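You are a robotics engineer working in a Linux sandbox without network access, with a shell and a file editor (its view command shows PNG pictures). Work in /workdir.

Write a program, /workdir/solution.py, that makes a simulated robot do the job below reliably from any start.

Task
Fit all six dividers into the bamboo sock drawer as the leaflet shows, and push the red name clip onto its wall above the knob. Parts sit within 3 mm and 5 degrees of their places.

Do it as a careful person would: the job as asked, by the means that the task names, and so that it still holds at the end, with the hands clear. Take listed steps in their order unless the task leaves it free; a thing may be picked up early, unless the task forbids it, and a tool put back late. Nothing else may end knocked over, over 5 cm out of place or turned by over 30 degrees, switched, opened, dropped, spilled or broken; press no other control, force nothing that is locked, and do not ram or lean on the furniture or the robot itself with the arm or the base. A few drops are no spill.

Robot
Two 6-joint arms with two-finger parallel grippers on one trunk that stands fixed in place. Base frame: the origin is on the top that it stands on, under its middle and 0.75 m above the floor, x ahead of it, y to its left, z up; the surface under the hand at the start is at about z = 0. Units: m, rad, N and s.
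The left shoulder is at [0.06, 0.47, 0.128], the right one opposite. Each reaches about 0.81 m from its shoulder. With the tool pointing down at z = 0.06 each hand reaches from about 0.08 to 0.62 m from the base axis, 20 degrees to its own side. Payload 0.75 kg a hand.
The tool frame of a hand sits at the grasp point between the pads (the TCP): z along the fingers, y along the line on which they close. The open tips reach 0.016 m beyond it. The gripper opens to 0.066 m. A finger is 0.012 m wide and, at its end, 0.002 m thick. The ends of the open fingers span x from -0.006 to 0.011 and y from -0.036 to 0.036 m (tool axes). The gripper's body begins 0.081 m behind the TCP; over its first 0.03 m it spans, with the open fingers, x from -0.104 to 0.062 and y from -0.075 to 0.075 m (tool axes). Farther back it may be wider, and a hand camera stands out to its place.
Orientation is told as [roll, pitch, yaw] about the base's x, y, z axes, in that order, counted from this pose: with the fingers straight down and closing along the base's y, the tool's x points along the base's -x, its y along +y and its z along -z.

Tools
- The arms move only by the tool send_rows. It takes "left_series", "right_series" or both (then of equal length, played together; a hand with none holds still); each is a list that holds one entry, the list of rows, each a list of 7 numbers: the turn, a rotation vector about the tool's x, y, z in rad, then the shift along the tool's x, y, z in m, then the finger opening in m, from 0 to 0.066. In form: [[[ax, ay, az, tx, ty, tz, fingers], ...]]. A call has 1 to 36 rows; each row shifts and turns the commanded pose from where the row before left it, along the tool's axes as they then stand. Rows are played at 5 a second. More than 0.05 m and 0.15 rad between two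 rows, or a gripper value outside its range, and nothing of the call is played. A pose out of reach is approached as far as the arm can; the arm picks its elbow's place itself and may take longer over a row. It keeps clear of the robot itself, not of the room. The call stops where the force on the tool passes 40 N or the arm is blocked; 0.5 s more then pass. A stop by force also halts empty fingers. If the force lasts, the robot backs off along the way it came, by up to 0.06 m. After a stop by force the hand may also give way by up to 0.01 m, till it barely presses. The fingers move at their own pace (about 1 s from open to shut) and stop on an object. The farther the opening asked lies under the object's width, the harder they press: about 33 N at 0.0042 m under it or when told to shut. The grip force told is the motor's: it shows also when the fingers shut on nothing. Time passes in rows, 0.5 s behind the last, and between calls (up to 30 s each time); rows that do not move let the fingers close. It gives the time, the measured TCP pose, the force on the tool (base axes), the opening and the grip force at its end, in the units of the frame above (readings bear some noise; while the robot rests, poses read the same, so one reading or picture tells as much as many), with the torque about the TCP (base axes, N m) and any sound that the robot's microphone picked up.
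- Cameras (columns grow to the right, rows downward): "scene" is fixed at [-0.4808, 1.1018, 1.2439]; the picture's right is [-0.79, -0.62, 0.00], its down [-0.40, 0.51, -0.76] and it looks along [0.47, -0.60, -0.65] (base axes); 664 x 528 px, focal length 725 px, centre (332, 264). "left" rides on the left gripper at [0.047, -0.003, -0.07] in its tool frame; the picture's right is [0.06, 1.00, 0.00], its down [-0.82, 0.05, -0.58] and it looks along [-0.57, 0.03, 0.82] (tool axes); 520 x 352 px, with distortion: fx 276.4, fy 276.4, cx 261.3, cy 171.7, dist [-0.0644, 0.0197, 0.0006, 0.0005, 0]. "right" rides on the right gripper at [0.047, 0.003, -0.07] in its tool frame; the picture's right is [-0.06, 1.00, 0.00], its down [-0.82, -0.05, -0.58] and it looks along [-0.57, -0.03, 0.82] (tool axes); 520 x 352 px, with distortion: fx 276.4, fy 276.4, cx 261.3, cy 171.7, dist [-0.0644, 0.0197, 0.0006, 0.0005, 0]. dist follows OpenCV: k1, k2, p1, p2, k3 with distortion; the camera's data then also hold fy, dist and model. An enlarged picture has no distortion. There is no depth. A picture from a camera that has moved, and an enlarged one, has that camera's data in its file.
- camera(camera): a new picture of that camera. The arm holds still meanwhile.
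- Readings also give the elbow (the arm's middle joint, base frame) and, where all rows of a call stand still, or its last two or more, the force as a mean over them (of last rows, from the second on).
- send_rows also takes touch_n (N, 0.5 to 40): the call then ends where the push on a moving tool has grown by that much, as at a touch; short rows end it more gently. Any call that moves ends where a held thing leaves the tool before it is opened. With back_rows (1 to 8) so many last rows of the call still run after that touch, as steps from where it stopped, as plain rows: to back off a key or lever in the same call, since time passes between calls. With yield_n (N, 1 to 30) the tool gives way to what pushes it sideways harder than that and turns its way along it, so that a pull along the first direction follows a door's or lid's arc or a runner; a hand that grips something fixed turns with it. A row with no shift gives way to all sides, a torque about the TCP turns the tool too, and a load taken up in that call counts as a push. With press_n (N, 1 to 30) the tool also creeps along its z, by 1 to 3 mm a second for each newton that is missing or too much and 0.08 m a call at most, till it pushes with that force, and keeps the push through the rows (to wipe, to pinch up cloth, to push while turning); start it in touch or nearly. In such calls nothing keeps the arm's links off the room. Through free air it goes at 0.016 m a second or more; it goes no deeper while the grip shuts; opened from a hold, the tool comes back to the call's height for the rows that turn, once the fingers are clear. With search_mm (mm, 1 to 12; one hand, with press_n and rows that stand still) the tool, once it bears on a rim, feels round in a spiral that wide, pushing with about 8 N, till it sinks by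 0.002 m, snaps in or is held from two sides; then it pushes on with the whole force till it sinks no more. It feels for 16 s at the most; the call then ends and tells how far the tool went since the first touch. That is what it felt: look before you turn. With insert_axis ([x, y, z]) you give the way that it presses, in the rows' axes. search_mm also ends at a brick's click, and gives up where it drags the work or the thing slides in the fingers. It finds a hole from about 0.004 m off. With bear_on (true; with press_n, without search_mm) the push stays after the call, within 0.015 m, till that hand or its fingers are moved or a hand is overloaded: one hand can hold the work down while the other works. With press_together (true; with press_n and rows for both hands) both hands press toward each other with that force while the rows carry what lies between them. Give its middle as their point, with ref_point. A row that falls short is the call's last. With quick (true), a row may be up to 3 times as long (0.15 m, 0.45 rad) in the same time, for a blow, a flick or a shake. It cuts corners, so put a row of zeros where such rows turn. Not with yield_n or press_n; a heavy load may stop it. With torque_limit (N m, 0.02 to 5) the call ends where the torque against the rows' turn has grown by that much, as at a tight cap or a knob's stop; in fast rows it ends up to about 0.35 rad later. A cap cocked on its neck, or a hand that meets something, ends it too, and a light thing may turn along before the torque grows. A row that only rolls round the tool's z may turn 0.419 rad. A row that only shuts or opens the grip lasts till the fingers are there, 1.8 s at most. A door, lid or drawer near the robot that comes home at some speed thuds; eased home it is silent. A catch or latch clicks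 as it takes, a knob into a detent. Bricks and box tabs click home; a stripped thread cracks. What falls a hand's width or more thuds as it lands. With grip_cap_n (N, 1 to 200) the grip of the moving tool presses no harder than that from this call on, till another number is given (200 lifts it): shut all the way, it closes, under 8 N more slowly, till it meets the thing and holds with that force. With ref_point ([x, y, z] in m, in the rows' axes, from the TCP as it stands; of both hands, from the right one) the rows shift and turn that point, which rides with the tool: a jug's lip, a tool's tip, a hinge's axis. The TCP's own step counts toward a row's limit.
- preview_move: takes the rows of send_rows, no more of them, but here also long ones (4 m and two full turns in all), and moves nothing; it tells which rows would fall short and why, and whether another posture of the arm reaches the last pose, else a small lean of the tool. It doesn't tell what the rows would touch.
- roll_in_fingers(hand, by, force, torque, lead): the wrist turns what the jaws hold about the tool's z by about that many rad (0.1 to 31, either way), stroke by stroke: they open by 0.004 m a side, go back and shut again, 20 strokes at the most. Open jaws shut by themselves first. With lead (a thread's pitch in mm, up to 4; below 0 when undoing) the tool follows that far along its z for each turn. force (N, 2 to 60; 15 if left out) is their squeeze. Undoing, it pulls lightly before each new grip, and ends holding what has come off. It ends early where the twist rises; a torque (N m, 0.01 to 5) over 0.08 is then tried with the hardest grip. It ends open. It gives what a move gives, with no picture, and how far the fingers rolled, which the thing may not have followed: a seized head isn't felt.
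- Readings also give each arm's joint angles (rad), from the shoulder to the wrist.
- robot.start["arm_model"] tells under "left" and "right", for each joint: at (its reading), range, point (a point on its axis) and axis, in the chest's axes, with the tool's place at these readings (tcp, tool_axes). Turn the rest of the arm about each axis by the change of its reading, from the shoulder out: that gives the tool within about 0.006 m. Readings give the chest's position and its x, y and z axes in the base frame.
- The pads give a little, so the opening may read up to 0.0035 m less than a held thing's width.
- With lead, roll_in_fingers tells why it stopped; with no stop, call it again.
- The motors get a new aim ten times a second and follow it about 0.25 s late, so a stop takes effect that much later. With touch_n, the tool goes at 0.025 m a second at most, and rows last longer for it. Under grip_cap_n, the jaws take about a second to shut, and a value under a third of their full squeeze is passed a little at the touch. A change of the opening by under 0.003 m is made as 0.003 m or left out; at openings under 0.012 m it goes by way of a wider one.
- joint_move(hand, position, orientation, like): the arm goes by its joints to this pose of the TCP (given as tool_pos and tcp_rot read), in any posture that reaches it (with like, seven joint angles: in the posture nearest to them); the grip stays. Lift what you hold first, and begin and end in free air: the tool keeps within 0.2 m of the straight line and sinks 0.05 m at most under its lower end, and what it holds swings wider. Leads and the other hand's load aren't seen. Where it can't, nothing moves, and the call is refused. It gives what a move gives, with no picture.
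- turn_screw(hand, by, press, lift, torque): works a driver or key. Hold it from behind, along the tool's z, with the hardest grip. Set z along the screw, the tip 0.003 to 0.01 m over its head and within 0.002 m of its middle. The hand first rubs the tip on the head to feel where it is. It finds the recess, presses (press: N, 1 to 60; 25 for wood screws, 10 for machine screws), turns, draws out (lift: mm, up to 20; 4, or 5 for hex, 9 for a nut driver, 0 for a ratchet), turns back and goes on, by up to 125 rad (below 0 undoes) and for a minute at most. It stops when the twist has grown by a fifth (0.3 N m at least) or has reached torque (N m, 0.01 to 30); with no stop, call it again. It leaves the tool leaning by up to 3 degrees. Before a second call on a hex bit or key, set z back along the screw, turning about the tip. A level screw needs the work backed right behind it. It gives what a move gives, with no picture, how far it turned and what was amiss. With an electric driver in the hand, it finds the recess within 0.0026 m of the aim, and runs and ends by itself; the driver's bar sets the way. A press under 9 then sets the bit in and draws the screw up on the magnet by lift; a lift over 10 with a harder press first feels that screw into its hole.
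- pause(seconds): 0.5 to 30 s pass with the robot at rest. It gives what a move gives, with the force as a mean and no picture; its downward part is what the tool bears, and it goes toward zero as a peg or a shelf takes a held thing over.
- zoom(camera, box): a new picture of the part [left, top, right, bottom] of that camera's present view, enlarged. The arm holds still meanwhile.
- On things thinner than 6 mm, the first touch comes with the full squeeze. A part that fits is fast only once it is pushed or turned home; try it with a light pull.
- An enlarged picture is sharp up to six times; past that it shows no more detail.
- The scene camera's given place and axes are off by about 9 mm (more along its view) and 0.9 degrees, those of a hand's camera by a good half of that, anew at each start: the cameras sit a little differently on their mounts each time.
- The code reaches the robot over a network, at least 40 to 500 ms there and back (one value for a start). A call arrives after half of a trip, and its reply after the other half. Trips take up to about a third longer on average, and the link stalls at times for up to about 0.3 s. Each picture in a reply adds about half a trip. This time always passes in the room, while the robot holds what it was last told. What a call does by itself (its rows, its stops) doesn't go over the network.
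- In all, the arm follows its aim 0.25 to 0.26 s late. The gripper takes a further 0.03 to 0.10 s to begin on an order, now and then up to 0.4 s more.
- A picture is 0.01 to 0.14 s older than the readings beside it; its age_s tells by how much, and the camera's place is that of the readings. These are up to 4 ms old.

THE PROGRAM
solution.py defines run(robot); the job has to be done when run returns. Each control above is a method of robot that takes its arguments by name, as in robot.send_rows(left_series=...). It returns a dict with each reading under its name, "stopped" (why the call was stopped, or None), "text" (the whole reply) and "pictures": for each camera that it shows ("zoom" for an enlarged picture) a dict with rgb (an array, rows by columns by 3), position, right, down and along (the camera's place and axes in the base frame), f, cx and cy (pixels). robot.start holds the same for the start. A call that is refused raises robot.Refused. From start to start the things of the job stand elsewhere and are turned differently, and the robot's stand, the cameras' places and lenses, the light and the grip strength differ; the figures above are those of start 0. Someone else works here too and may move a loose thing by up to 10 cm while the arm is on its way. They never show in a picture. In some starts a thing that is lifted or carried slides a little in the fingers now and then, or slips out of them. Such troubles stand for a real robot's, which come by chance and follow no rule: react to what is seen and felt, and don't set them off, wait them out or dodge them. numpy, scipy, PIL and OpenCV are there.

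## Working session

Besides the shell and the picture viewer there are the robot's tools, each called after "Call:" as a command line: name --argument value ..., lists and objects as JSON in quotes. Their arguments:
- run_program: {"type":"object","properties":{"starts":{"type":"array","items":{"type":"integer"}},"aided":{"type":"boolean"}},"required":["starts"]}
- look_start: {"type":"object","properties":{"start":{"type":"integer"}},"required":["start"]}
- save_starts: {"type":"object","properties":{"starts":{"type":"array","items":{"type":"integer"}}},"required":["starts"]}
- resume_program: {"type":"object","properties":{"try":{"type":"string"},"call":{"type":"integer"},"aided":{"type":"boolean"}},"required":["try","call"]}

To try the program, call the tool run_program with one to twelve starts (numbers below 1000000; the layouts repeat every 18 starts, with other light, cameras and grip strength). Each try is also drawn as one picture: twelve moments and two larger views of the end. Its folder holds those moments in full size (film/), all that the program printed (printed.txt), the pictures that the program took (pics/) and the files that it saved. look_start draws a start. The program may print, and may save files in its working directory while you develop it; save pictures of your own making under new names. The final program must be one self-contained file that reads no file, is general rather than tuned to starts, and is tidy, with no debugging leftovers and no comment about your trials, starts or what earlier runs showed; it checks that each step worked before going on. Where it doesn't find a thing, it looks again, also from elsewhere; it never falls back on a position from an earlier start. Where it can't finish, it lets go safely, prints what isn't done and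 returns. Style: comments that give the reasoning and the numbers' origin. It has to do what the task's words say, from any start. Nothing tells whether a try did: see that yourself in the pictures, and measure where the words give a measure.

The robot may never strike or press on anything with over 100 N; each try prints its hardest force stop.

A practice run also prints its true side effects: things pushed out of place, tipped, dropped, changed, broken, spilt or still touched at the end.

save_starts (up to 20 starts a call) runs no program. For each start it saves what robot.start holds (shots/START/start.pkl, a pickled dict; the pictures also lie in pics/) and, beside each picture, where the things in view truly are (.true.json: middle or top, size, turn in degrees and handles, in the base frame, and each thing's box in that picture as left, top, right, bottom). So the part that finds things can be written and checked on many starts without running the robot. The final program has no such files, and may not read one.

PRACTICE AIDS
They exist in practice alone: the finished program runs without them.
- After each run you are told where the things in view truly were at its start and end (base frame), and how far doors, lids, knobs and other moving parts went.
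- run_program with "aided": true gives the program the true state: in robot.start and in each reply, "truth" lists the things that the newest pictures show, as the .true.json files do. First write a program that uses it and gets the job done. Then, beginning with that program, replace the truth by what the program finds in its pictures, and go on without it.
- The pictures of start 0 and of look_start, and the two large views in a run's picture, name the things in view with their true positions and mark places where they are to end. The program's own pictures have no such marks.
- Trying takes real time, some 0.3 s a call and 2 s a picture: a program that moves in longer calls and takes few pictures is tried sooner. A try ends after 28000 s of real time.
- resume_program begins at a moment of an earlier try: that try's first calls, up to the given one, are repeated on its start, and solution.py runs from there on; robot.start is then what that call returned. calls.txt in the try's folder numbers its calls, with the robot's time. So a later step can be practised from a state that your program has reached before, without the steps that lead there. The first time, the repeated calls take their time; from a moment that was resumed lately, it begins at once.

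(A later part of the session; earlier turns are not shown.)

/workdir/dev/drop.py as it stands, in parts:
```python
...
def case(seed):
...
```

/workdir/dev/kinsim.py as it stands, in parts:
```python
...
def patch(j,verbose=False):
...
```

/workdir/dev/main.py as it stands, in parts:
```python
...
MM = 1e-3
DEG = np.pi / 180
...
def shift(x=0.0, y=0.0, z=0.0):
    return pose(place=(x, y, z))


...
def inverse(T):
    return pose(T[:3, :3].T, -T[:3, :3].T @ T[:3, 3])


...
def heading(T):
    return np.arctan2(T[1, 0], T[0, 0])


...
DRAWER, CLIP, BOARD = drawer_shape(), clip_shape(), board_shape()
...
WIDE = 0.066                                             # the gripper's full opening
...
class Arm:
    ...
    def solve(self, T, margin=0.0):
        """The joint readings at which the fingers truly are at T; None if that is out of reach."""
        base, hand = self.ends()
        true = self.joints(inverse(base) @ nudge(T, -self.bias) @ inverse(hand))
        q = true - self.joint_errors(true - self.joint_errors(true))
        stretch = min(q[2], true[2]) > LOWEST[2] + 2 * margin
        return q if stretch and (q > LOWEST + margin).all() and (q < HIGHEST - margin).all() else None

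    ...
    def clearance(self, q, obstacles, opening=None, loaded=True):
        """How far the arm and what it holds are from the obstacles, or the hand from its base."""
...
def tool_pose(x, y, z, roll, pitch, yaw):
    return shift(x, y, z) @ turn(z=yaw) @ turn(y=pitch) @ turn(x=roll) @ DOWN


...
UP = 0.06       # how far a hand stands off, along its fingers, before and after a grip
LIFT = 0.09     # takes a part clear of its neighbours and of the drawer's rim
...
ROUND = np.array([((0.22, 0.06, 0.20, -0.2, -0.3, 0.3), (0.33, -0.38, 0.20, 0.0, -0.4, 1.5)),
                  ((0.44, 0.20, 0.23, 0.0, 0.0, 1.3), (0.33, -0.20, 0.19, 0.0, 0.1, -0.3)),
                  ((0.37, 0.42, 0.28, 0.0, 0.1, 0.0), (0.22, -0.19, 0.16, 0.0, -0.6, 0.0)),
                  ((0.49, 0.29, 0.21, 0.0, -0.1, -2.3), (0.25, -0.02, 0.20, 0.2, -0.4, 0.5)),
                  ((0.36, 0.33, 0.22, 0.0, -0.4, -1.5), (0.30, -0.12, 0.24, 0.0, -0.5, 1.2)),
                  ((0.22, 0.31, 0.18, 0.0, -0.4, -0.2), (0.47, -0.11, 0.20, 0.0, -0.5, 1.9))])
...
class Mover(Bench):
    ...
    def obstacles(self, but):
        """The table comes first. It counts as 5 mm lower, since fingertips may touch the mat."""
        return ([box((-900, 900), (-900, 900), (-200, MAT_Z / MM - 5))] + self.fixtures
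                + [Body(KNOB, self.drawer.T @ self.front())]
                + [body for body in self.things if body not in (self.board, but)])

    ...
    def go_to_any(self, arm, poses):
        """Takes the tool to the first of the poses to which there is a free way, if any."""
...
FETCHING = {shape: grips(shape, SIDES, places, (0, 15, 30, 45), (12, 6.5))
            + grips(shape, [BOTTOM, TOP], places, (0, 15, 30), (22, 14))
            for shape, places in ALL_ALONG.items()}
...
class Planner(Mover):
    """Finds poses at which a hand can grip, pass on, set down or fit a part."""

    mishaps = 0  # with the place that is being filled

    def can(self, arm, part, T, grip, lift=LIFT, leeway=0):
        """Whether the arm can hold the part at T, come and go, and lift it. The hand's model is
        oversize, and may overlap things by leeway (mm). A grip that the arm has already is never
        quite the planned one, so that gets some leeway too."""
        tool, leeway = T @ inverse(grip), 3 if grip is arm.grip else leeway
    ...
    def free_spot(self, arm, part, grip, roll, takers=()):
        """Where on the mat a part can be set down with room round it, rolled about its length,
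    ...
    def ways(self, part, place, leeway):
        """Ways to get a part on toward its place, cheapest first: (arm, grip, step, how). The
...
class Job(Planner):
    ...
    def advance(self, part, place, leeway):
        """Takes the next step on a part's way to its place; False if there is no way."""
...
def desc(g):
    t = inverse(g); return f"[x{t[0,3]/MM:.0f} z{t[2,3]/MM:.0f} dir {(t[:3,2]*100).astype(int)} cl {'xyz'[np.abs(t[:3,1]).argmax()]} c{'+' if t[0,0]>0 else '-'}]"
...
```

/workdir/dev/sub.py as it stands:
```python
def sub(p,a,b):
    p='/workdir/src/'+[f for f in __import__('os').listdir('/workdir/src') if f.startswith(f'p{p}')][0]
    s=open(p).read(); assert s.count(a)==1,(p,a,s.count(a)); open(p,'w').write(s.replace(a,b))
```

```bash
cd /workdir && cat src/p4_arm.py src/p6_moves.py
```

```text
# ---------------------------------------------------------------------------------------------
# The arms
# ---------------------------------------------------------------------------------------------

WIDE = 0.066                                             # the gripper's full opening
DOWN = pose(np.diag([-1.0, 1.0, -1.0]))                  # the tool at zero roll, pitch and yaw
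UPPER, FORE, HAND = np.array([0.0595, 0, 0.3]), 0.3, 0.1997  # link lengths, from the arm model
# The joints' ranges less a margin, which also keeps elbow and wrist from stretching out straight.
LOWEST = np.array([-2.6, -1.6, 0.42, -2.4, 0.22, -2.95])
HIGHEST = np.array([2.6, 1.17, 2.85, 2.4, 2.12, 2.95])
STIFFNESS = np.array([43, 265, 227, 10, 37, 10])  # N m / rad
LIGHT_JOINTS = [0, 3, 4, 5]  # these carry little weight and so move in fine steps


def hand_spheres(opening):
    """Spheres (x, y, z, radius) round the gripper, in its tool frame."""
    half = opening / 2 / MM
    spheres = [(47, 0, -80, 26), (-75, 0, -115, 42), (0, 0, -140, 50), (0, 0, -200, 50)]
    spheres += [(0, y, -97, 32) for y in (-52, -18, 18, 52)]
    for x, y, z, radius in ((3, 1, 12, 5), (3, 3, 4, 9), (2, 6, -10, 14), (0, 9, -30, 20),
                            (0, 10, -58, 28)):
        spheres += [(x, s * (half + y), z, radius) for s in (-1, 1)]
    return np.array(spheres) * MM


class Arm:
    """One arm: its joints (q), its calibration, and moves that allow for its friction."""

    def __init__(self, robot, side):
        self.robot, self.side = robot, side
        self.shoulder = np.array([0.06, 0.47 if side == 'left' else -0.47, 0.1279])
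        self.errors = np.zeros(16)  # joint offsets, sag, the base's place, the hand's pose
        self.bias = np.zeros(6)     # what the last look showed beyond these
        self.samples = []
        self.load = self.grip = None  # what it holds, and that thing's pose in the tool frame
        self.opening = self.width = WIDE  # of the fingers, as told and as read
        self.read(robot.start)
        self.aim = self.links(self.q)[2]
        self.lens = robot.start['pictures'][side]
        self.mount = inverse(self.aim) @ camera_pose(self.lens)

    def read(self, reply):
        """Joint angles come in steps of 0.1 degree; the tool's pose, as read, refines them."""
        q = np.delete(reply[self.side + '_joint angles'], 2)  # the third of the seven is fixed
        if self.side == 'left':
            q *= (-1, 1, 1, -1, 1, -1)
        T = tool_pose(*reply[self.side + '_tool_pos'], *reply[self.side + '_tcp_rot'])
        weights = 0.0005 / np.array(doubt(0.1 * MM, 0.0005))
        J = jacobian(lambda angles: self.links(angles)[2], q) * weights[:, None]
        miss = offset(T, self.links(q)[2]) * weights
        self.q = q + np.linalg.solve(J.T @ J + np.eye(6), J.T @ miss)
        before, self.width = self.width, reply[self.side + '_grip_width']
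        if self.width < max(before - 2.5 * MM, 1.2 * MM):  # the fingers have shut on nothing
            self.load = None
        if self.load:
            self.load.T = self.tool() @ self.grip

    def links(self, q):
        """The poses of upper arm, forearm and tool, as the motors have them."""
        upper = shift(*self.shoulder) @ turn(z=q[0]) @ turn(y=q[1])
        fore = upper @ pose(matrix((0, q[2], 0)), UPPER)
        wrist = fore @ pose(matrix((0, 0, q[3])) @ matrix((0, q[4], 0)), (0, 0, FORE))
        return upper, fore, wrist @ pose(matrix((0, 0, q[5])), (0, 0, HAND))

    def joints(self, T):
        """The inverse of links, with the elbow up and the wrist bent down."""
        wrist = T[:3, 3] - HAND * T[:3, 2] - self.shoulder
        far, upper, bend = np.linalg.norm(wrist), np.linalg.norm(UPPER), np.arctan2(*UPPER[::2])
        rise, fold = np.arccos(np.clip([(upper ** 2 + far ** 2 - FORE ** 2) / (2 * upper * far),
                                        (far ** 2 - upper ** 2 - FORE ** 2) / (2 * upper * FORE)],
                                       -1, 1))
        q = [np.arctan2(wrist[1], wrist[0]), np.arccos(wrist[2] / far) - rise - bend, fold + bend]
        R = (matrix((0, 0, q[0])) @ matrix((0, q[1] + q[2], 0))).T @ T[:3, :3]
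        return np.array(q + [np.arctan2(R[1, 2], R[0, 2]), np.arccos(np.clip(R[2, 2], -1, 1)),
                             np.arctan2(R[2, 1], -R[2, 0])])

    @staticmethod
    def reaches(q):
        """How far out the wrist is from the shoulder and from the elbow."""
        fore = FORE * np.sin(q[1] + q[2])
        return UPPER[0] * np.cos(q[1]) + UPPER[2] * np.sin(q[1]) + fore, fore

    def joint_errors(self, q):
        """True less read angles: offsets, and a sag of shoulder and elbow that grows with reach."""
        return self.errors[:6] + np.r_[0, self.errors[6:8] * self.reaches(q), 0, 0, 0]

    def ends(self):
        return shift(*self.errors[8:10]), pose(matrix(self.errors[13:]), self.errors[10:13])

    def true_links(self, q):
        base, hand = self.ends()
        upper, fore, tool = self.links(q + self.joint_errors(q))
        return base @ upper, base @ fore, nudge(base @ tool @ hand, self.bias)

    def tool(self, q=None):
        """Where the fingers truly are."""
        return self.true_links(self.q if q is None else q)[2]

    def solve(self, T, margin=0.0):
        """The joint readings at which the fingers truly are at T; None if that is out of reach."""
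        base, hand = self.ends()
        true = self.joints(inverse(base) @ nudge(T, -self.bias) @ inverse(hand))
        q = true - self.joint_errors(true - self.joint_errors(true))
        stretch = min(q[2], true[2]) > LOWEST[2] + 2 * margin
        return q if stretch and (q > LOWEST + margin).all() and (q < HIGHEST - margin).all() else None

    def calibrate(self):
        """Fits the errors to the camera poses that were measured: (q, pose, covariance)."""
        usual = np.r_[[0.04] * 6, 0.03, 0.03, 0.03, 0.03, [1.5 * MM] * 3, [0.006] * 3]
        unexplained = np.diag(np.square(doubt(0.8 * MM, 0.002)))
        scales = [np.linalg.cholesky(np.linalg.inv(c + unexplained)).T for *_, c in self.samples]
        self.bias = np.zeros(6)

        def misses(x):
            self.errors = x * usual
            return np.concatenate([x] + [scale @ offset(self.tool(q) @ self.mount, T)
                                         for (q, T, _), scale in zip(self.samples, scales)])

        result = least_squares(misses, self.errors / usual, loss='soft_l1', f_scale=2, max_nfev=12)
        self.errors = result.x * usual

    def bodies(self, q=None):
        shapes = UPPER_ARM, FOREARM, hand_shape(self.width)
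        return [Body(*link, 0.01) for link in zip(shapes, self.true_links(self.q if q is None else q))]

    def clearance(self, q, obstacles, opening=None, loaded=True):
        """How far the arm and what it holds are from the obstacles, or the hand from its base."""
        upper, fore, tool = self.true_links(q)
        hand = hand_spheres(opening or max(self.width, self.opening))
        limb = np.outer([0.06, 0.12, 0.18, 0.24, 0.3], (0, 0, 1))
        points = [apply(tool, hand[:, :3]), apply(upper, limb), apply(fore, limb - (0, 0, 0.06))]
        radii = [hand[:, 3], np.full(10, 0.05)]
        if loaded and self.load:
            points.append(apply(tool @ self.grip, self.load.shape.points[::12]))
            radii.append(np.full(len(points[-1]), 0.01))  # it may slide in the fingers
        points, radii = np.concatenate(points), np.concatenate(radii)
        gaps = [(body.distances(points) - radii).min() for body in obstacles]
        own_base = np.linalg.norm((points - self.shoulder)[:, :2], axis=1) - radii - 0.1
        return min(*gaps, own_base[:len(hand)].min())

    def friction(self, q):
        """Each joint's droop below its command, and the dead band round that (rad), as measured
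        by comparing readings with commands. The shoulder's grow with the weight on it."""
        out = self.reaches(q)[0] - 0.45
        return (np.array([0, 22 + 58 * out, 5.5, 0, 0, 0]) * 1e-3,
                np.array([3.4, 18 + 27 * out, 9, 2.5, 4, 4.3]) * 1e-3)

    def send(self, commands):
        """Plays joint commands as rows, 36 to a call."""
        for first in range(0, len(commands), 36):
            aims = [self.links(command)[2] for command in commands[first:first + 36]]
            steps = [inverse(a) @ b for a, b in zip([self.aim] + aims, aims)]
            rows = [np.r_[rotvec(T[:3, :3]), T[:3, 3], self.opening].tolist() for T in steps]
            reply, load = self.robot.send_rows(**{self.side + '_series': [rows]}), self.load
            self.read(reply)
            stopped = reply['stopped'] or 'out of reach' in reply['text'] and 'out of reach'
            self.aim = self.links(self.q)[2] if stopped else aims[-1]
            if self.load is not load:
                raise Trouble(f'it slipped out of the {self.side} hand')
            if stopped:
                raise Trouble(stopped)

    def take_up(self):
        """Rows count from the commanded pose (aim), which no reading tells. At the start and
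        after a stop, a joint move to the spot sets it."""
        reply = self.robot.pause(seconds=0.5)
        self.read(reply)
        aim = self.links(self.q - self.friction(self.q)[0])[2]
        angles = Rotation.from_matrix((aim @ DOWN)[:3, :3]).as_euler('xyz')
        self.read(self.robot.joint_move(hand=self.side, position=aim[:3, 3].tolist(),
                                        orientation=angles.tolist(),
                                        like=list(map(float, reply[self.side + '_joint angles']))))
        self.aim = aim

    def follow(self, path):
        """Moves through joint positions. Each command leads its joint by the dead band; the last
        one lies in the band's middle, where the joint doesn't creep."""
        commands, way, anchor = [], np.zeros(6), self.q
        for i, q in enumerate(path):
            ahead = path[min(i + 2, len(path) - 1)]
            moving = np.abs(ahead - anchor) > 0.001
            way, anchor = np.where(moving, np.sign(ahead - anchor), way), np.where(moving, ahead, anchor)
            droop, band = self.friction(q)
            commands.append(q - droop + band * way)
        self.send(commands + [commands[-1]] * 2 + [q - droop])

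    def sweep(self, stops, pace=1.0):
        """Moves by the joints through the stops, with a soft start and end."""
        dense = np.concatenate([np.linspace(a, b, 12) for a, b in zip([self.q] + stops, stops)])
        tools = [self.tool(q) for q in dense]
        rows = np.cumsum([0] + [rows_between(a, b) / pace for a, b in zip(tools, tools[1:])])
        at = ease(rows[-1]) * rows[-1]
        self.follow(list(np.transpose([np.interp(at, rows, joint) for joint in dense.T])))

    def line(self, goal, pace=0.4):
        """Moves the fingers straight to the goal."""
        start = self.tool()
        path = [self.solve(nudge(start, t * offset(goal, start)), margin=-0.04)
                for t in ease(rows_between(start, goal) / pace)]
        if any(q is None for q in path):
            raise Trouble(f'the {self.side} arm does not reach')
        self.follow(path)

    def trim(self, goal, point=np.eye(4), within=0.5 * MM):
        """Brings a point that rides with the tool exactly over its goal, at the right heading.

        Shoulder and elbow stick and slip by 2 mm, so they stay; the hand leans a little instead.
        The heading counts as its effect 15 cm out, at a long divider's end.
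        """
        weights = np.array([1, 1, 0, 0.03, 0.03, 0.15])
        for _ in range(5):
            J = jacobian(lambda q: self.tool(q) @ point, self.q)[:, LIGHT_JOINTS] * weights[:, None]
            miss, step = offset(goal @ point, self.tool() @ point) * weights, np.zeros(6)
            step[LIGHT_JOINTS] = np.linalg.solve(J.T @ J + 0.03 ** 2 * np.eye(4), J.T @ miss)
            if np.linalg.norm(miss[[0, 1, 5]]) < within:
                return
            droop, band = self.friction(self.q)
            command, way = self.joints(self.aim), np.sign(step)
            lead = np.clip((command + droop - self.q) * way, 0.7 * band, 2.5 * band)
            wanted = self.q - droop + lead * way + np.clip(step, -0.03, 0.03)
            self.send([np.where(np.abs(step) > 0.0005, wanted, command)])

    def push_down(self, force):
        """Presses straight down for a moment, by bending each joint's spring as that needs."""
        bend = -force * jacobian(self.tool, self.q)[2] / STIFFNESS
        for shares in ((0.2, 0.4, 0.6, 0.8, 1, 1, 1), (0.6, 0.3, 0)):
            self.send([self.q - self.friction(self.q)[0] + share * bend for share in shares])

    def set_fingers(self, opening):
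        self.opening = opening
        self.send([self.joints(self.aim)] * 2)


def jacobian(place, q):
    here = place(q)
    return np.transpose([offset(place(q + 1e-4 * axis), here) / 1e-4 for axis in np.eye(6)])


def tool_pose(x, y, z, roll, pitch, yaw):
    return shift(x, y, z) @ turn(z=yaw) @ turn(y=pitch) @ turn(x=roll) @ DOWN


def camera_pose(picture):
    u, _, v = np.linalg.svd(np.transpose([picture['right'], picture['down'], picture['along']]))
    return pose(u @ v, picture['position'])


def rows_between(a, b):
    """How many rows a move takes at 3 cm or 0.075 rad a row, which leaves room for the leads."""
    step = offset(a, b)
    return max(np.linalg.norm(step[:3]) / 0.03, np.linalg.norm(step[3:]) / 0.075)


def ease(rows):
    """Fractions of a way, row by row, with four rows to speed up and four to slow down."""
    speeds = np.convolve(np.ones(int(rows) + 1), np.ones(min(int(rows) + 1, 4)))
    return np.cumsum(speeds) / speeds.sum()


# ---------------------------------------------------------------------------------------------
# Getting about
# ---------------------------------------------------------------------------------------------

UP = 0.06       # how far a hand stands off, along its fingers, before and after a grip
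LIFT = 0.09     # takes a part clear of its neighbours and of the drawer's rim
NARROW = 0.018  # how much wider than a part the fingers open beside its neighbours

# Poses of both hands for a look round: above all that stands on the board, and varied in every
# joint, so that the pictures calibrate the arms.
ROUND = np.array([((0.22, 0.06, 0.20, -0.2, -0.3, 0.3), (0.33, -0.38, 0.20, 0.0, -0.4, 1.5)),
                  ((0.44, 0.20, 0.23, 0.0, 0.0, 1.3), (0.33, -0.20, 0.19, 0.0, 0.1, -0.3)),
                  ((0.37, 0.42, 0.28, 0.0, 0.1, 0.0), (0.22, -0.19, 0.16, 0.0, -0.6, 0.0)),
                  ((0.49, 0.29, 0.21, 0.0, -0.1, -2.3), (0.25, -0.02, 0.20, 0.2, -0.4, 0.5)),
                  ((0.36, 0.33, 0.22, 0.0, -0.4, -1.5), (0.30, -0.12, 0.24, 0.0, -0.5, 1.2)),
                  ((0.22, 0.31, 0.18, 0.0, -0.4, -0.2), (0.47, -0.11, 0.20, 0.0, -0.5, 1.9))])


def box(x, y, z, T=np.eye(4)):
    return Body(Shape([(x, y, z, 'dark')]), T)


class Mover(Bench):
    """Moves the arms among the things."""

    def __init__(self, robot):
        super().__init__(robot)
        self.fixtures, self.lookouts, self.random = [], ROUND, np.random.default_rng(0)

    def other(self, arm):
        return self.arms[arm is self.arms[0]]

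    def surroundings(self):
        """What stands round the board is not mapped but kept out of: the mast behind, the leaflet
        leaning back ahead, the clear box on the left, odds and ends on the right."""
        board = shift(*self.board.T[:2, 3])
        return [box((-400, 38), (-38, 38), (0, 600)), box((-400, 58), (-58, 58), (0, 110)),
                box((0, 300), (-350, 350), (0, 320), board @ shift(x=0.21) @ turn(y=28 * DEG)),
                box((-220, 400), (458, 900), (0, 235), board),
                box((-250, 400), (-900, -600), (0, 60), board),
                box((0, 400), (-900, -760), (0, 320), board)]

    def obstacles(self, but):
        """The table comes first. It counts as 5 mm lower, since fingertips may touch the mat."""
        return ([box((-900, 900), (-900, 900), (-200, MAT_Z / MM - 5))] + self.fixtures
                + [Body(KNOB, self.drawer.T @ self.front())]
                + [body for body in self.things if body not in (self.board, but)])

    def route(self, arm, goal):
        """Joint positions through which the arm gets to the goal with 15 mm to spare."""
        obstacles = self.obstacles(arm.load) + self.other(arm).bodies()
        ends = [arm.clearance(q, obstacles) for q in (arm.q, goal)]
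        if ends[1] < 0:
            return None

        def free(a, b):
            count = int(np.abs((b - a) * (1, 1, 1, 0.5, 0.5, 0.4)).max() / 0.04) + 2
            for q in np.linspace(a, b, count)[np.argsort(np.arange(count) * 0.618 % 1)]:
                # Near an end that is itself in a tight spot, less has to do.
                need = min([0.015] + [gap - MM + 0.05 * np.abs(q - end).max()
                                      for gap, end in zip(ends, (arm.q, goal))])
                if arm.clearance(q, obstacles) < need:
                    return False
            return True

        def raised(q, height):
            above = arm.solve(shift(z=height) @ arm.tool(q))
            return q - (0, 2 * height, 0, 0, 0, 0) if above is None else above

        routes = [[goal]] + [[raised(arm.q, h), raised(goal, h), goal] for h in (0.04, 0.08, 0.14)]
        for spread in np.linspace(0.1, 0.7, 120):
            via = np.clip((arm.q + goal) / 2 + self.random.normal(0, spread, 6), LOWEST, HIGHEST)
            routes += [[via, goal], [raised(arm.q, 0.04), via, raised(goal, 0.04), goal]]
        return next((stops for stops in routes
                     if all(free(a, b) for a, b in zip([arm.q] + stops, stops))), None)

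    def go_to_any(self, arm, poses):
        """Takes the tool to the first of the poses to which there is a free way, if any."""
        for T in poses:
            goal = arm.solve(T, margin=-0.02)
            stops = goal is not None and self.route(arm, goal)
            if stops:
                log('travel', arm.side, len(stops), T[:3, 3] / MM)
                arm.sweep(stops, 0.8 if arm.load else 1)
                return True
        return False

    def travel(self, arm, T):
        other = self.other(arm)
        if not (self.go_to_any(arm, [T])
                or not other.load and self.park(other) and self.go_to_any(arm, [T])):
            raise Trouble(f'there is no free way for the {arm.side} arm')

    def park(self, arm):
        """Draws an arm back, high over its own end of the board."""
        side = np.sign(arm.shoulder[1])
        return self.go_to_any(arm, [tool_pose(0.24, 0.33 * side, 0.22, 0, 0, -0.6 * side)])

    def watch(self, arm, body):
        """Sends a free hand to where its camera shows the most of a body's edges."""
        focus, choices, other = body.middle(), [], self.other(arm).bodies()
        lowered = [Body(link.shape, shift(z=-LIFT) @ link.T) for link in other]
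        obstacles = self.obstacles(None) + other + lowered
        bearing = np.arctan2(*(focus - arm.shoulder)[1::-1])
        view = View(arm.lens, None, None, other, Body(hand_shape(WIDE), inverse(arm.mount)))
        # The body is to appear 10 degrees short of the fingertips, where nothing hides it.
        eye = inverse(shift(*arm.mount[:3, 3]) @ turn(y=-17 * DEG))
        for swing, dip, far in itertools.product(span(1.2, 0.4), (30, 45, 60),
                                                 (0.22, 0.3, 0.38, 0.46)):
            T = (shift(*focus) @ turn(z=bearing + swing) @ turn(y=(dip - 90) * DEG) @ DOWN
                 @ shift(z=-far) @ eye)
            q = arm.solve(T, margin=0.03)
            if q is not None and arm.clearance(q, obstacles, WIDE) > 0.025:
                view.T = T @ arm.mount
                outline = view.outline([body, self.drawer], self.things, spacing=3)
                counts = np.bincount(3 * outline.owner + outline.axis, minlength=6)
                worth = np.sqrt(counts) @ (1, 1, 1, 0.3, 0.3, 0.3)
                choices.append((1.5 * np.abs(q - arm.q).max() - worth, T))
        arm.opening = WIDE
        if not self.go_to_any(arm, cheapest(choices)[:8]):
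            raise Trouble(f'the {arm.side} hand has nowhere to watch from')

    def survey(self):
        """Looks over the whole board with the free hands, each time from a little elsewhere."""
        area = list(itertools.product((0.15, 0.62), (-0.4, 0.62), (0, 0.08)))
        for arm in self.arms:
            arm.take_up()
        overviews, closeups = [self.view(None, area)], [self.view(arm) for arm in self.arms]
        for pair in self.lookouts:
            for arm, p in sorted(zip(self.arms, pair), key=lambda each: -abs(each[1][1])):
                if not self.board:
                    arm.sweep([arm.joints(tool_pose(*p))])
                elif not arm.load:
                    arm.opening = WIDE
                    self.go_to_any(arm, [shift(z=z) @ tool_pose(*p) for z in (0, 0.05)])
            overviews.append(self.view(None, area))
            closeups += [self.view(arm) for arm in self.arms if not arm.load]
        self.lookouts = ROUND + self.random.uniform(-1, 1, ROUND.shape) * doubt(0.012, 0.08)
        scene = without_arms(overviews)
        if self.board:
            self.take_stock([scene] + closeups)
        else:
            self.take_stock(self.map_table(scene, closeups))
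            self.fixtures = self.surroundings() + [Body(RACKS[part.shape], part.level())
                                                   for part in self.loose() if part.shape in RACKS]
```

```bash
cd /workdir && cat src/p5_bench.py dev/kinsim.py dev/build.sh dev/sub.py dev/check.py; nproc
```

```text
# ---------------------------------------------------------------------------------------------
# Keeping track of what is where
# ---------------------------------------------------------------------------------------------

# Shares of a thing's edges that are found: it may be there, it is there, it is no other thing
# either, no other pose is better.
LIKELY, SURE, CLEAR, PLAIN = 0.48, 0.58, 0.68, 0.74
AMPLE = 5  # evidence: a part seen in a look round has 8 to 16, a chance likeness under 3
PARTS = [SHORT] * 4 + [LONG] * 2 + [CLIP]


def overlap(a, b):
    inside = a.shape.points[::5] * (0.98, 0.2, 0.9) + (0, 0, 3 * MM)
    return BOARD not in (a.shape, b.shape) and np.mean(b.distances(apply(a.T, inside)) < MM) > 0.04


def rolled(body, angle):
    """A body's pose once it is rolled about its length, through its middle."""
    middle = shift(z=body.shape.height / 2)
    return body.T @ middle @ turn(x=angle) @ inverse(middle)


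def knob_vote(drawer, views, world):
    """Above zero if the knob is on the side where the drawer's pose has it, else below zero.

    Each view of a long wall has a vote: is the spot of the dark stem unlike the wall beside it?
    """
    vote = 0.0
    for view, (sign, flip) in itertools.product(views, ((1, 0), (-1, np.pi))):
        T, eye = drawer.T @ turn(z=flip), view.T[:3, 3]
        points = apply(T, STEM + [(0, 0, 0), (-0.035, 0, 0), (0.035, 0, 0)])
        pixels, ray = view.project(points), points[0] - eye
        size = 0.01 * view.f * (ray @ T[:3, 1]) / (ray @ ray)  # of the stem's foot, in pixels
        if (size > 2 and ray @ view.T[:3, 2] > 0 and view.shows(pixels).all()
                and cast(eye, points - eye, world + view.screens())[0].min() > 1):
            knob, *wall = shade(view.colours(pixels[None])[0])
            unlike = np.linalg.norm(wall - knob, axis=1).min()  # about 0.8 with a knob, else 0.1
            vote += sign * min(unlike / 0.3 - 1, 1) * min(size / 6, 1)
    return vote


def without_arms(views):
    """One picture from several of the scene: each pixel from where the arms were farthest off."""
    gaps = []
    for view in views:
        free = np.ones(view.rgb.shape[:2], np.uint8)
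        for body in view.others:
            cv2.fillConvexPoly(free, cv2.convexHull(np.int32(view.project(body.corners()))), 0)
        gaps.append(cv2.distanceTransform(free, cv2.DIST_L2, 3)
                    - cv2.distanceTransform(1 - free, cv2.DIST_L2, 3))
    # Among pictures with the arms well away, the latest wins.
    best = (np.minimum(gaps, 25) + 0.1 * np.arange(len(views))[:, None, None]).argmax(0)
    rgb = np.take_along_axis(np.array([view.rgb for view in views]), best[None, ..., None], 0)[0]
    return View(dict(views[-1].lens, rgb=rgb), views[-1].T, views[-1].doubt)


class Bench:
    """The things on the table and the means to look at them."""

    def __init__(self, robot):
        self.robot = robot
        self.arms = [Arm(robot, 'left'), Arm(robot, 'right')]
        self.scene_lens = robot.start['pictures']['scene']
        self.scene_pose = camera_pose(self.scene_lens)
        self.board = self.drawer = None
        self.things = []
        self.seats = {}  # the fitted parts' places in the drawer
        self.knob_votes = 0.0

    def holder(self, body):
        return next((arm for arm in self.arms if arm.load is body), None)

    def loose(self):
        return [body for body in self.things if body.shape in PARTS and body not in self.seats]

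    def front(self):
        """The turn from the drawer's axes to those in which the knob is on the -y side."""
        return turn(z=np.pi * (self.knob_votes < 0))

    def view(self, arm=None, points=None):
        """A new picture from an arm's camera (or else the scene's), enlarged round the points."""
        name, lens = (arm.side, arm.lens) if arm else ('scene', self.scene_lens)
        T = arm.tool() @ arm.mount if arm else self.scene_pose
        size = np.array(lens['rgb'].shape[1::-1])
        low, high = np.zeros(2), size
        if points is not None:
            pixels = np.clip(View(lens, T, None).project(points), 0, size)
            margin = 14 if arm else 8
            low, high = pixels.min(0) - margin, pixels.max(0) + margin
        part = max(((high - low) / size).max(), 1 / 3 if arm else 1 / 6)
        if part < 0.85:
            corner = np.clip((low + high - part * size) / 2, 0, (1 - part) * size)
            box = np.r_[corner, corner + part * size].tolist()
            picture = self.robot.zoom(camera=name, box=box)['pictures']['zoom']
        else:
            picture = self.robot.camera(camera=name)['pictures'][name]
        view = View(picture, T, doubt(2 * MM, 0.005) if arm else doubt(0.2 * MM, 0.0002),
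                    [body for each in self.arms if each is not arm for body in each.bodies()],
                    arm and Body(hand_shape(arm.width), inverse(arm.mount)))
        view.arm, view.q = arm, arm and arm.q
        return view

    def belief(self, body, views):
        """What is known about a body's pose before the pictures are looked at."""
        arm = self.holder(body)
        if arm:  # it may have slid between the pads, but not across them
            across = np.abs(arm.grip[1, :3]) > 0.7
            slide = np.r_[np.where(across, 0.6, 4) * MM, np.where(across, 0.05, 0.015)]
            own = [view for view in views if view.arm is arm]
            if len(own) == 1:
                return body, own[0], inverse(arm.mount) @ arm.grip, slide
            return body, None, body.T, np.hypot(slide, doubt(2 * MM, 0.005))
        if body in self.seats:
            play = [1.5 * MM, 0.5 * MM, 2 * MM, 0.02, 0.02, 0.005]
            return body, self.drawer, self.seats[body], play
        if body.shape in (DRAWER, BOARD):
            return body, None, body.level(), standing(3 * MM, 0.02)
        if body.upright():
            return body, None, body.level(), [3 * MM, 3 * MM, 1 * MM, 0.03, 0.01, 0.05]
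        return body, None, body.T, doubt(2 * MM, 0.04)

    def whole(self, body):
        """What is fitted hides much of the drawer, and so counts as a part of it."""
        return [body, *(self.seats if body is self.drawer else ())]

    def share(self, fit, body):
        return fit.share(*self.whole(body))

    def fit(self, views, reaches=(8, 5, 3, 2, 2)):
        """Fits everything to the views. What they don't show well stays where it was."""
        beliefs = [self.belief(body, views) for body in self.things]
        for body, parent, T, _ in beliefs:
            if parent in views:
                body.T = parent.T @ T
        fit = Fit(views, list(self.things), self.things, beliefs, reaches)
        for body, parent, T, _ in beliefs:
            if self.share(fit, body) < LIKELY:
                body.T = T if parent is None else parent.T @ T
        return fit

    def search(self, shape, views, where=anywhere, unsure=(0.01, 0.01, MM, 0.02, 0.005, 0.1)):
        """The best match of a shape beside the known things, upright or else fallen, and its
        share. It takes several views to place a fallen part."""
        results = [(0.0, 0.0, None)]

        def best_after(poses, leeway):
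            for T in poses:
                body = Body(shape, T)
                fit = Fit(views, [body], self.things + [body], [(body, None, T, leeway)],
                          (5, 3, 2, 2), cameras=False)
                if not any(overlap(body, other) for other in self.things):
                    results.append((fit.evidence(), fit.share(), body))
            return max(results, key=lambda result: result[0])

        if shape is BOARD:
            rests = upright_rests(shape, 0.428, 0.188, ends=True)
        else:
            rests = upright_rests(shape, ends=shape is DRAWER)
        for view in views:
            poses = candidates(view, shape, rests, self.things, where, 4)
            evidence, share, best = best_after(poses, unsure)
            if share > CLEAR and evidence > AMPLE:
                return best, share
        if shape in PARTS and len(views) > 1:
            poses = fallen_candidates(views, shape, self.things, 6)
            _, share, best = best_after(poses, doubt(0.01, 0.2))
            if best:
                poses = [rolled(best, k * np.pi / 2) for k in ((1, 2, 3) if shape is CLIP else [2])]
                _, share, best = best_after(poses, doubt(0.01, 0.2))
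        return best, share

    def rivals(self, body, views):
        """Other poses that a body may have: slid by up to 2 cm between the pads or on what it
        rests on, or the other way up."""
        arm = self.holder(body)
        plane = arm.tool() @ turn(x=np.pi / 2) if arm else shift(*body.middle())
        angles = span(0.4 if arm else 0.1, min(3 * MM / body.shape.half_length, 0.04))
        steps = np.array(list(itertools.product(angles, span(0.02, 2 * MM), span(0.02, 2 * MM))))
        moves = np.repeat([turn(z=angle) for angle in angles], len(steps) // len(angles), axis=0)
        moves[:, :2, 3] = steps[:, 1:]
        moves = plane @ moves @ inverse(plane)
        outlines = [view.outline([body], self.things) for view in views]
        scores = sum(view.rate(outline, moves, slack=3) * len(outline.points) ** 0.5
                     for view, outline in zip(views, outlines))
        best = moves[distinct(scores, steps * (body.shape.half_length, 1, 1), 3.5 * MM, 4)]
        return list(best @ body.T) + ([] if body is self.drawer else [rolled(body, np.pi)])

    def put(self, body, T, views):
        """Gives a body a new pose. The fitted parts go with the drawer; a held one changes its
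        grip."""
        body.T = T
        for part, seat in self.seats.items() if body is self.drawer else ():
            part.T = T @ seat
        for view in views:
            if view.arm and view.arm.load is body:
                view.arm.grip = view.arm.mount @ inverse(view.T) @ T

    def explain(self, views, targets):
        """Fits everything to the views. Edges lie close together, so that a fit may settle on the
        wrong ones: where a target shows poorly, other starting points are tried."""
        def state():
            return ([(thing, 'T', thing.T) for thing in self.things + views]
                    + [(arm, 'grip', arm.grip) for arm in self.arms])

        def restore(values):
            for value in values:
                setattr(*value)

        def better(result, bodies):
            rival = self.fit(views, (5, 3, 2, 2))
            gain = rival.evidence(*bodies) - result[0].evidence(*bodies)
            if gain > 0.5: log('   rival', rival.share(*bodies), round(gain, 2))
            return (rival, state()) if gain > 1 else result  # about 3 % more of its edges

        start = state()
        best = self.fit(views), state()
        log('look', [round(self.share(best[0], b), 2) for b in targets], [round(best[0].share(view=v), 2) for v in views])
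        poor = [view for view in views if view.arm and best[0].share(view=view) < SURE]
        if poor:
            restore(start)
            for view in poor:
                orient(view, [b for b in self.things if not self.holder(b)], self.things, 0.02)
            best = better(best, self.things)
        for body in targets:
            if self.share(best[0], body) < PLAIN:
                # The hands' cameras are placed by the drawer, so they would share its error.
                base = start if body is self.drawer else best[1]
                restore(base)
                for T in self.rivals(body, views):
                    restore(base)
                    self.put(body, T, views)
                    best = better(best, self.whole(body))
        restore(best[1])
        return best[0]

    def look(self, targets, arms, points=()):
        """Measures the targets with the scene camera and these arms'; the points are to be in the
        pictures too."""
        points = np.vstack([*points, *(body.corners() for body in targets if body.shape in PARTS)])
        views = [self.view(arm, np.r_[points + 0.025, points - 0.025]) for arm in [None, *arms]]
        fit = self.explain(views, targets)
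        log('  drawer', self.drawer.T[:3, 3] / MM, heading(self.drawer.T) / DEG)
        show(self, views)
        for body in targets:
            # That a held part is there, the fingers tell as well. One plain view from close by
            # will do too: the scene camera sees the board's left end only through the clear box.
            least = LIKELY if self.holder(body) else (LIKELY + SURE) / 2
            if (self.share(fit, body) < least
                    and max(fit.share(body, view=view) for view in views[1:]) < PLAIN):
                raise Trouble(f'the {NAMES[body.shape]} is not where it should be')
            if self.holder(body):
                self.put(body, body.T, views)
        self.knob_votes += knob_vote(self.drawer, views, self.things)
        for arm, view in zip(arms, views[1:]):
            arm.bias = np.zeros(6)
            arm.bias = offset(view.T @ inverse(arm.mount), arm.tool())
            log('  bias', arm.side, arm.bias / MM)
            if fit.share(view=view) > SURE:
                arm.samples = [s for s in arm.samples if np.abs(s[0] - arm.q).max() > 0.15]
                arm.samples.append((arm.q, view.T, fit.covariance(view)))

    def map_table(self, scene, closeups):
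        """Finds board and drawer, and calibrates all cameras and both arms on them."""
        self.things, scene.doubt = [], doubt(0.012, 0.016)
        for shape in (DRAWER, BOARD):  # that these lie level tells the camera's height and tilt
            where = near(self.things[0].T, 0.25) if self.things else anywhere
            body, share = self.search(shape, [scene], where, doubt(0.02, 0.02))
            if share < LIKELY:
                raise Trouble(f'the {NAMES[shape]} is not to be seen')
            self.things.append(body)
            level = [(thing, None, thing.level(), standing(0.1, 1)) for thing in self.things]
            Fit([scene], self.things, self.things, level, (3, 3, 2))
        self.add_parts([scene], CLEAR)
        views = [scene]
        for arm in self.arms:
            views += self.calibrate(arm, [view for view in closeups if view.arm is arm])
        fit = self.fit(views, (4, 3, 2, 2))
        for view in views:
            view.expected = view.T
        for arm in self.arms:
            arm.samples = [(v.q, v.T, fit.covariance(v)) for v in views if v.arm is arm]
            arm.calibrate()
        self.scene_pose, (self.drawer, self.board) = scene.T, self.things[:2]
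        return views

    def calibrate(self, arm, views):
        """Places an arm's views one by one, each narrowing the search for the next."""
        share, arm.mount = camera_mount([view.lens for view in views], arm.mount)
        log('mount', arm.side, share)
        arm.samples, placed = [], []
        for view in views * 2:  # what can't be placed at first gets a second chance
            if view not in placed:
                view.T = view.expected = arm.tool(view.q) @ arm.mount
                view.doubt, view.hand.T = doubt(0.02, 0.08), inverse(arm.mount)
                fit = orient(view, self.things, self.things, (0.15, 0.1, 0.05)[min(len(placed), 2)])
                log('orient', arm.side, fit.share(), offset(view.T, view.expected) / MM)
                if fit.share() > SURE:
                    placed.append(view)
                    arm.samples.append((view.q, view.T, fit.covariance(view)))
                    arm.calibrate()
        if len(placed) < 4:
            raise Trouble(f'the {arm.side} camera does not find its bearings')
        return placed

    def take_stock(self, views):
        """Forgets what no longer shows where it was, and looks for all that is missing."""
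        fit = self.explain(views, [self.drawer] + self.loose())
        log('stock', [round(self.share(fit, b), 2) for b in self.things])
        for part in self.loose():
            sure = fit.share(part) > (SURE if part.upright() else CLEAR)
            if not (self.holder(part) or sure and fit.evidence(part) > AMPLE):
                self.things.remove(part)
        if self.share(fit, self.drawer) < SURE:
            things, self.things = self.things, [self.board] + self.loose()
            body, share = self.search(DRAWER, views, near(self.drawer.T, 0.15))
            self.things = things
            if share > max(LIKELY, fit.share(self.drawer)):
                turned = body.T[:3, 0] @ self.drawer.T[:3, 0] < 0
                self.put(self.drawer, body.level() @ turn(z=np.pi * turned), views)
        self.add_parts(views, LIKELY)
        self.knob_votes += knob_vote(self.drawer, views, self.things)
        log('knob', self.knob_votes)
        show(self, views)

    def add_parts(self, views, least):
        for shape in (SHORT, LONG, CLIP):
            while sum(body.shape is shape for body in self.things) < PARTS.count(shape):
                body, share = self.search(shape, views)
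                log('add', NAMES[shape], share, body and body.middle() / MM, body and rotvec(body.T[:3, :3]) / DEG)
                if share < least:
                    break
                self.things.append(body)
"""Kinematic stand-in: perfect arms, no pictures; checks the planning."""
from sim0 import *
import io
def patch(j,verbose=False):
    def follow(arm,path):
        for q in path:
            c=arm.clearance(q,j.other(arm).bodies(),loaded=False)
            if c<j.worst: j.worst=c; j.where=[f.name for f in __import__('traceback').extract_stack()][-5:-1]+[arm.side]
        arm.q=path[-1]; arm.width=arm.width if arm.load else arm.opening
        if arm.load: arm.load.T=arm.tool()@arm.grip
    def set_fingers(arm,o):
        arm.opening=o; arm.width=o if o else j.want
    Arm.follow=follow; Arm.set_fingers=set_fingers; Arm.trim=lambda *a,**k:None; Arm.push_down=lambda *a:None
    j.look=lambda *a,**k:None; j.worst=1
    take=j.take
    def t(arm,part,grip):
        j.want=width_in(part.shape,grip)-MM; take(arm,part,grip)
    j.take=t
    def survey(): [j.go_to_any(a,[tool_pose(*p)]) for pair in ROUND[-2:] for a,p in zip(j.arms,pair) if not a.load]
    j.survey=survey; j.back_off=lambda:None
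    def lg(*a):
        if a[0]=='TROUBLE' or verbose and a[0]=='==' and a[3]=='has': print('!'+str(a[1])[:22],end=' ')
        elif a[0]=='==' and a[3]=='has':
            g=inverse(j.arms[a[2]=='right'].grip); print(f"{a[2][0]}{abs(g[0,3])/MM:.0f}/{np.arccos(min(1,-g[2,2]))/DEG:.0f}{dict(fit=';').get(a[5],'>')}",end=' ')
    main.log=lg; main.print=lambda *a,**k:None
if __name__=='__main__':
    for n in map(int,sys.argv[1:]):
        j=bench(n); patch(j); print('start',n,end=': '); t0=time.time()
        ok=[j.go_to_any(a,[tool_pose(*p)]) for pair in ROUND for a,p in sorted(zip(j.arms,pair),key=lambda e:-abs(e[1][1]))]
        if not all(ok): print('round',ok)
        try:
            for shape,place in j.places(): j.fill(shape,place)
        except Done: pass
        print(f'  {time.time()-t0:.0f}s worst {j.worst/MM:.0f}',j.where,[j.park(a) for a in j.arms])
#!/bin/sh
cd /workdir; cat src/p*.py dev/tail.py > dev/main.py; cp dev/main.py solution.py
def sub(p,a,b):
    p='/workdir/src/'+[f for f in __import__('os').listdir('/workdir/src') if f.startswith(f'p{p}')][0]
    s=open(p).read(); assert s.count(a)==1,(p,a,s.count(a)); open(p,'w').write(s.replace(a,b))
"""stdin lines: start dx dy dyaw cx cy cyaw  -> clip offset along/across the wall (mm), turn."""
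import sys,numpy as np
for l in sys.stdin:
    if not l.strip(): continue
    s,dx,dy,yaw,cx,cy,cyaw=map(float,l.split()); a=np.radians(yaw); d=np.array([cx-dx,cy-dy])*1000
    print(int(s),'along %.1f across %.1f turn %.0f'%(d@[np.cos(a),np.sin(a)],d@[-np.sin(a),np.cos(a)]+89.7,(cyaw-yaw+90)%180-90))
2
```

```bash
cd /workdir/dev && ./build.sh && cat > t40.py <<'E'
from drop import *
import collections
for seed in map(int,sys.argv[1:]):
    j,part,places,kind=case(seed); patch(j); place=places[0][1]
    [j.go_to_any(a,[tool_pose(*p)]) for pair in ROUND[-2:] for a,p in sorted(zip(j.arms,pair),key=lambda e:-abs(e[1][1]))]
    for k in range(2): j.advance(part,place,0)
    print('\n',seed,part.T[:3,3],part.T[2,:3])
    for arm,grip,step,how in j.ways(part,place,0)[:14]:
        T=(j.meeting if step=='pass' else j.free_spot)(arm,part,grip,*how) if step!='fit' else 1
        print(arm.side,desc(grip),step,how[0] if step=='set down' else desc(how[0]),T is not None)
E
time python3 t40.py 13 26 2>&1 | cut -c1-170
```

```text
l0/90> 
 13 [0.36 0.32 0.02] [ 0. -1.  0.]
left [x0 z13 dir [  0 100   0] cl x c-] set down 0 False
left [x0 z13 dir [  0 100   0] cl x c+] set down 0 False
left [x0 z13 dir [  0 100   0] cl z c-] set down 0 False
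left [x0 z13 dir [  0 100   0] cl z c+] set down 0 False
left [x0 z16 dir [  0  96 -25] cl x c-] set down 0 False
left [x0 z16 dir [  0  96 -25] cl x c+] set down 0 False
left [x-0 z10 dir [ 0 96 25] cl x c+] set down 0 False
left [x-0 z10 dir [ 0 96 25] cl x c-] set down 0 False
left [x3 z13 dir [-25  96   0] cl z c+] set down 0 False
left [x-3 z13 dir [25 96  0] cl z c+] set down 0 False
left [x-3 z13 dir [25 96  0] cl z c-] set down 0 False
left [x0 z18 dir [  0  86 -50] cl x c-] set down 0 False
left [x0 z18 dir [  0  86 -50] cl x c+] set down 0 False
left [x-0 z8 dir [ 0 86 49] cl x c+] set down 0 False
l0/105> 
 26 [0.36 0.35 0.02] [ 0. -1.  0.]
left [x0 z13 dir [  0 100   0] cl x c-] set down 0 False
left [x0 z13 dir [  0 100   0] cl x c+] set down 0 False
left [x0 z13 dir [  0 100   0] cl z c-] set down 0 False
left [x0 z13 dir [  0 100   0] cl z c+] set down 0 False
left [x0 z16 dir [  0  96 -25] cl x c-] set down 0 False
left [x0 z16 dir [  0  96 -25] cl x c+] set down 0 False
left [x-0 z10 dir [ 0 96 25] cl x c+] set down 0 False
left [x-0 z10 dir [ 0 96 25] cl x c-] set down 0 False
left [x3 z13 dir [-25  96   0] cl z c+] set down 0 False
left [x-3 z13 dir [25 96  0] cl z c+] set down 0 False
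left [x-3 z13 dir [25 96  0] cl z c-] set down 0 False
left [x0 z18 dir [  0  86 -50] cl x c-] set down 0 False
left [x0 z18 dir [  0  86 -50] cl x c+] set down 0 False
left [x-0 z8 dir [ 0 86 49] cl x c+] set down 0 False
real	0m5.209s
user	0m4.981s
sys	0m0.193s
```

```bash
cd /workdir/dev && cat > t40.py <<'E'
from drop import *
import collections
for seed in map(int,sys.argv[1:]):
    j,part,places,kind=case(seed); patch(j); place=places[0][1]
    [j.go_to_any(a,[tool_pose(*p)]) for pair in ROUND[-2:] for a,p in sorted(zip(j.arms,pair),key=lambda e:-abs(e[1][1]))]
    for k in range(2): j.advance(part,place,0)
    print('\n',seed,part.T[:3,3],part.T[2,:3],heading(part.T)/DEG)
    obs=j.obstacles(part)
    for (c,grip),arm in itertools.product(FETCHING[CLIP],j.arms):
        tool=part.T@inverse(grip)
        if not(-.8<grip[2,2]<-.45) or tool[2,2]>-.4: continue
        qs=[arm.solve(P,.03) for P in (tool,tool@shift(z=-UP),shift(z=LIFT)@tool)]
        print(arm.side,desc(grip),[None if q is None else min((round(arm.clearance(q,[b],WIDE,False)/MM),i) for i,b in enumerate(obs)) for q in qs],j.can(arm,part,part.T,grip), j.free_spot(arm,part,grip,0) is not None)
E
time python3 t40.py 13 26 2>&1 | cut -c1-170
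```

```text
l0/90> 
 13 [0.36 0.32 0.02] [ 0. -1.  0.] -90.0
left [x-0 z26 dir [  0  70 -70] cl x c+] [(-12, 14), (8, 14), (49, 14)] False True
right [x-0 z26 dir [  0  70 -70] cl x c+] [None, None, None] False True
left [x-0 z26 dir [  0  70 -70] cl x c-] [(-12, 14), (8, 14), (49, 14)] False True
right [x-0 z26 dir [  0  70 -70] cl x c-] [None, None, None] False True
left [x0 z18 dir [  0  86 -50] cl x c-] [(9, 14), (24, 14), (57, 14)] True False
right [x0 z18 dir [  0  86 -50] cl x c-] [None, None, None] False False
left [x0 z18 dir [  0  86 -50] cl x c+] [(8, 0), (24, 14), (55, 14)] True False
right [x0 z18 dir [  0  86 -50] cl x c+] [None, None, None] False False
left [x0 z20 dir [  0  70 -70] cl x c-] [(-9, 14), (9, 14), (52, 14)] False True
right [x0 z20 dir [  0  70 -70] cl x c-] [None, None, None] False True
left [x0 z20 dir [  0  70 -70] cl x c+] [(-9, 14), (9, 14), (52, 14)] False True
right [x0 z20 dir [  0  70 -70] cl x c+] [None, None, None] False True
l0/105> 
 26 [0.36 0.35 0.02] [ 0. -1.  0.] -90.0
left [x-0 z26 dir [  0  70 -70] cl x c+] [None, (46, 8), (64, 14)] False True
right [x-0 z26 dir [  0  70 -70] cl x c+] [None, None, None] False True
left [x-0 z26 dir [  0  70 -70] cl x c-] [(-5, 8), (36, 3), (64, 14)] False True
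right [x-0 z26 dir [  0  70 -70] cl x c-] [None, None, None] False True
left [x0 z18 dir [  0  86 -50] cl x c-] [(11, 0), (60, 14), (63, 14)] True False
right [x0 z18 dir [  0  86 -50] cl x c-] [None, None, None] False False
left [x0 z18 dir [  0  86 -50] cl x c+] [(8, 0), (60, 0), (63, 14)] True False
right [x0 z18 dir [  0  86 -50] cl x c+] [None, None, None] False False
left [x0 z20 dir [  0  70 -70] cl x c-] [(-5, 8), (42, 3), (63, 14)] False True
right [x0 z20 dir [  0  70 -70] cl x c-] [None, None, None] False True
left [x0 z20 dir [  0  70 -70] cl x c+] [None, (47, 8), (63, 14)] False True
right [x0 z20 dir [  0  70 -70] cl x c+] [None, None, None] False True
real	0m8.188s
user	0m8.081s
sys	0m0.218s
```

```bash
cd /workdir/dev && python3 - <<'E'
from sub import sub
sub(7,"if -0.8 < grip[2, 2] < -0.45]  # these can stand it up from its side","if -0.8 < grip[2, 2] < -0.6]  # at 45 degrees, they can stand it up from its side")
E
./build.sh; (time python3 drop.py $(seq 0 39) > /tmp/d1.txt 2>&1 &  python3 drop.py $(seq 40 79) > /tmp/d2.txt 2>&1; wait); grep -c OK /tmp/d1.txt /tmp/d2.txt; grep -h -v OK /tmp/d1.txt /tmp/d2.txt | cut -c1-200; grep -h name /tmp/d1.txt /tmp/d2.txt | grep OK | cut -c1-170
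```

```text
/tmp/d1.txt:38
/tmp/d2.txt:37
7 carry name  6 mid [  0 -57  21] z 11 30 up [-0. -1.  0.] : !no hand gets at it !no hand gets at it !no hand gets at it !no hand gets at it !no hand gets at it !no hand gets at it !no hand gets at it
15 carry name  6 mid [-130  -50   25] z 11 37 up [ 0.  0. -1.] : !no hand gets at it !no hand gets at it !no hand gets at it !no hand gets at it !no hand gets at it !no hand gets at it !no hand gets a
45 carry name  6 mid [  0 -65  21] z 11 30 up [-0.  1. -0.] : !no hand gets at it !no hand gets at it !no hand gets at it !no hand gets at it !no hand gets at it !no hand gets at it !no hand gets at i
64 carry short 3 mid [ 30 161   9] z 0 18 up [ 0.  -1.  -0.2] : r65/30; r5/30; !no hand gets at it !no hand gets at it !no hand gets at it !no hand gets at it !no hand gets at it !no hand gets at it !
71 carry name  6 mid [ -1 -55  21] z 11 30 up [0. 1. 0.] : !no hand gets at it !no hand gets at it !no hand gets at it !no hand gets at it !no hand gets at it !no hand gets at it !no hand gets at it !
13 carry name  6 mid [  -9 -179    9] z 0 18 up [ 0. -1. -0.] : l0/90> l0/45> l0/0; OK 4s
18 carry name  6 mid [-192  -69    9] z 0 18 up [0. 1. 0.] : l3/90> l0/45> l0/0; OK 4s
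20 lift name  6 mid [-408  -38    9] z 0 18 up [0. 1. 0.] : l0/135> r5/30; OK 3s
26 lift name  6 mid [-26 374   9] z 0 18 up [ 0. -1.  0.] : l0/105> l0/45> l0/0; OK 4s
29 carry name  6 mid [  99 -161    9] z 0 18 up [-0.  1. -0.] : l0/45> l0/0; OK 2s
32 carry name  6 mid [  24 -243    9] z 0 18 up [-0.  1. -0.] : l0/90> l0/45> l0/0; OK 3s
33 carry name  6 mid [   6 -103   85] z 71 98 up [0. 0. 1.] : l0/0; OK 1s
39 carry name  6 mid [-65 177   9] z 0 18 up [-0.  1.  0.] : l0/90> l0/120> r3/20; OK 3s
52 carry name  6 mid [ -67 -157    9] z 0 18 up [-0.  1. -0.] : l0/45> l0/0; OK 3s
55 carry name  6 mid [-135 -218    9] z 0 18 up [0. 1. 0.] : l0/90> l0/45> l0/0; OK 5s
66 carry name  6 mid [-146 -255    9] z 0 18 up [ 0. -1.  0.] : l0/45> l0/0; OK 3s
72 lift name  6 mid [-361   -1    9] z 0 18 up [-0.  1. -0.] : l0/135> r5/30; OK 3s
real	2m50.416s
user	2m48.290s
sys	0m0.542s
```

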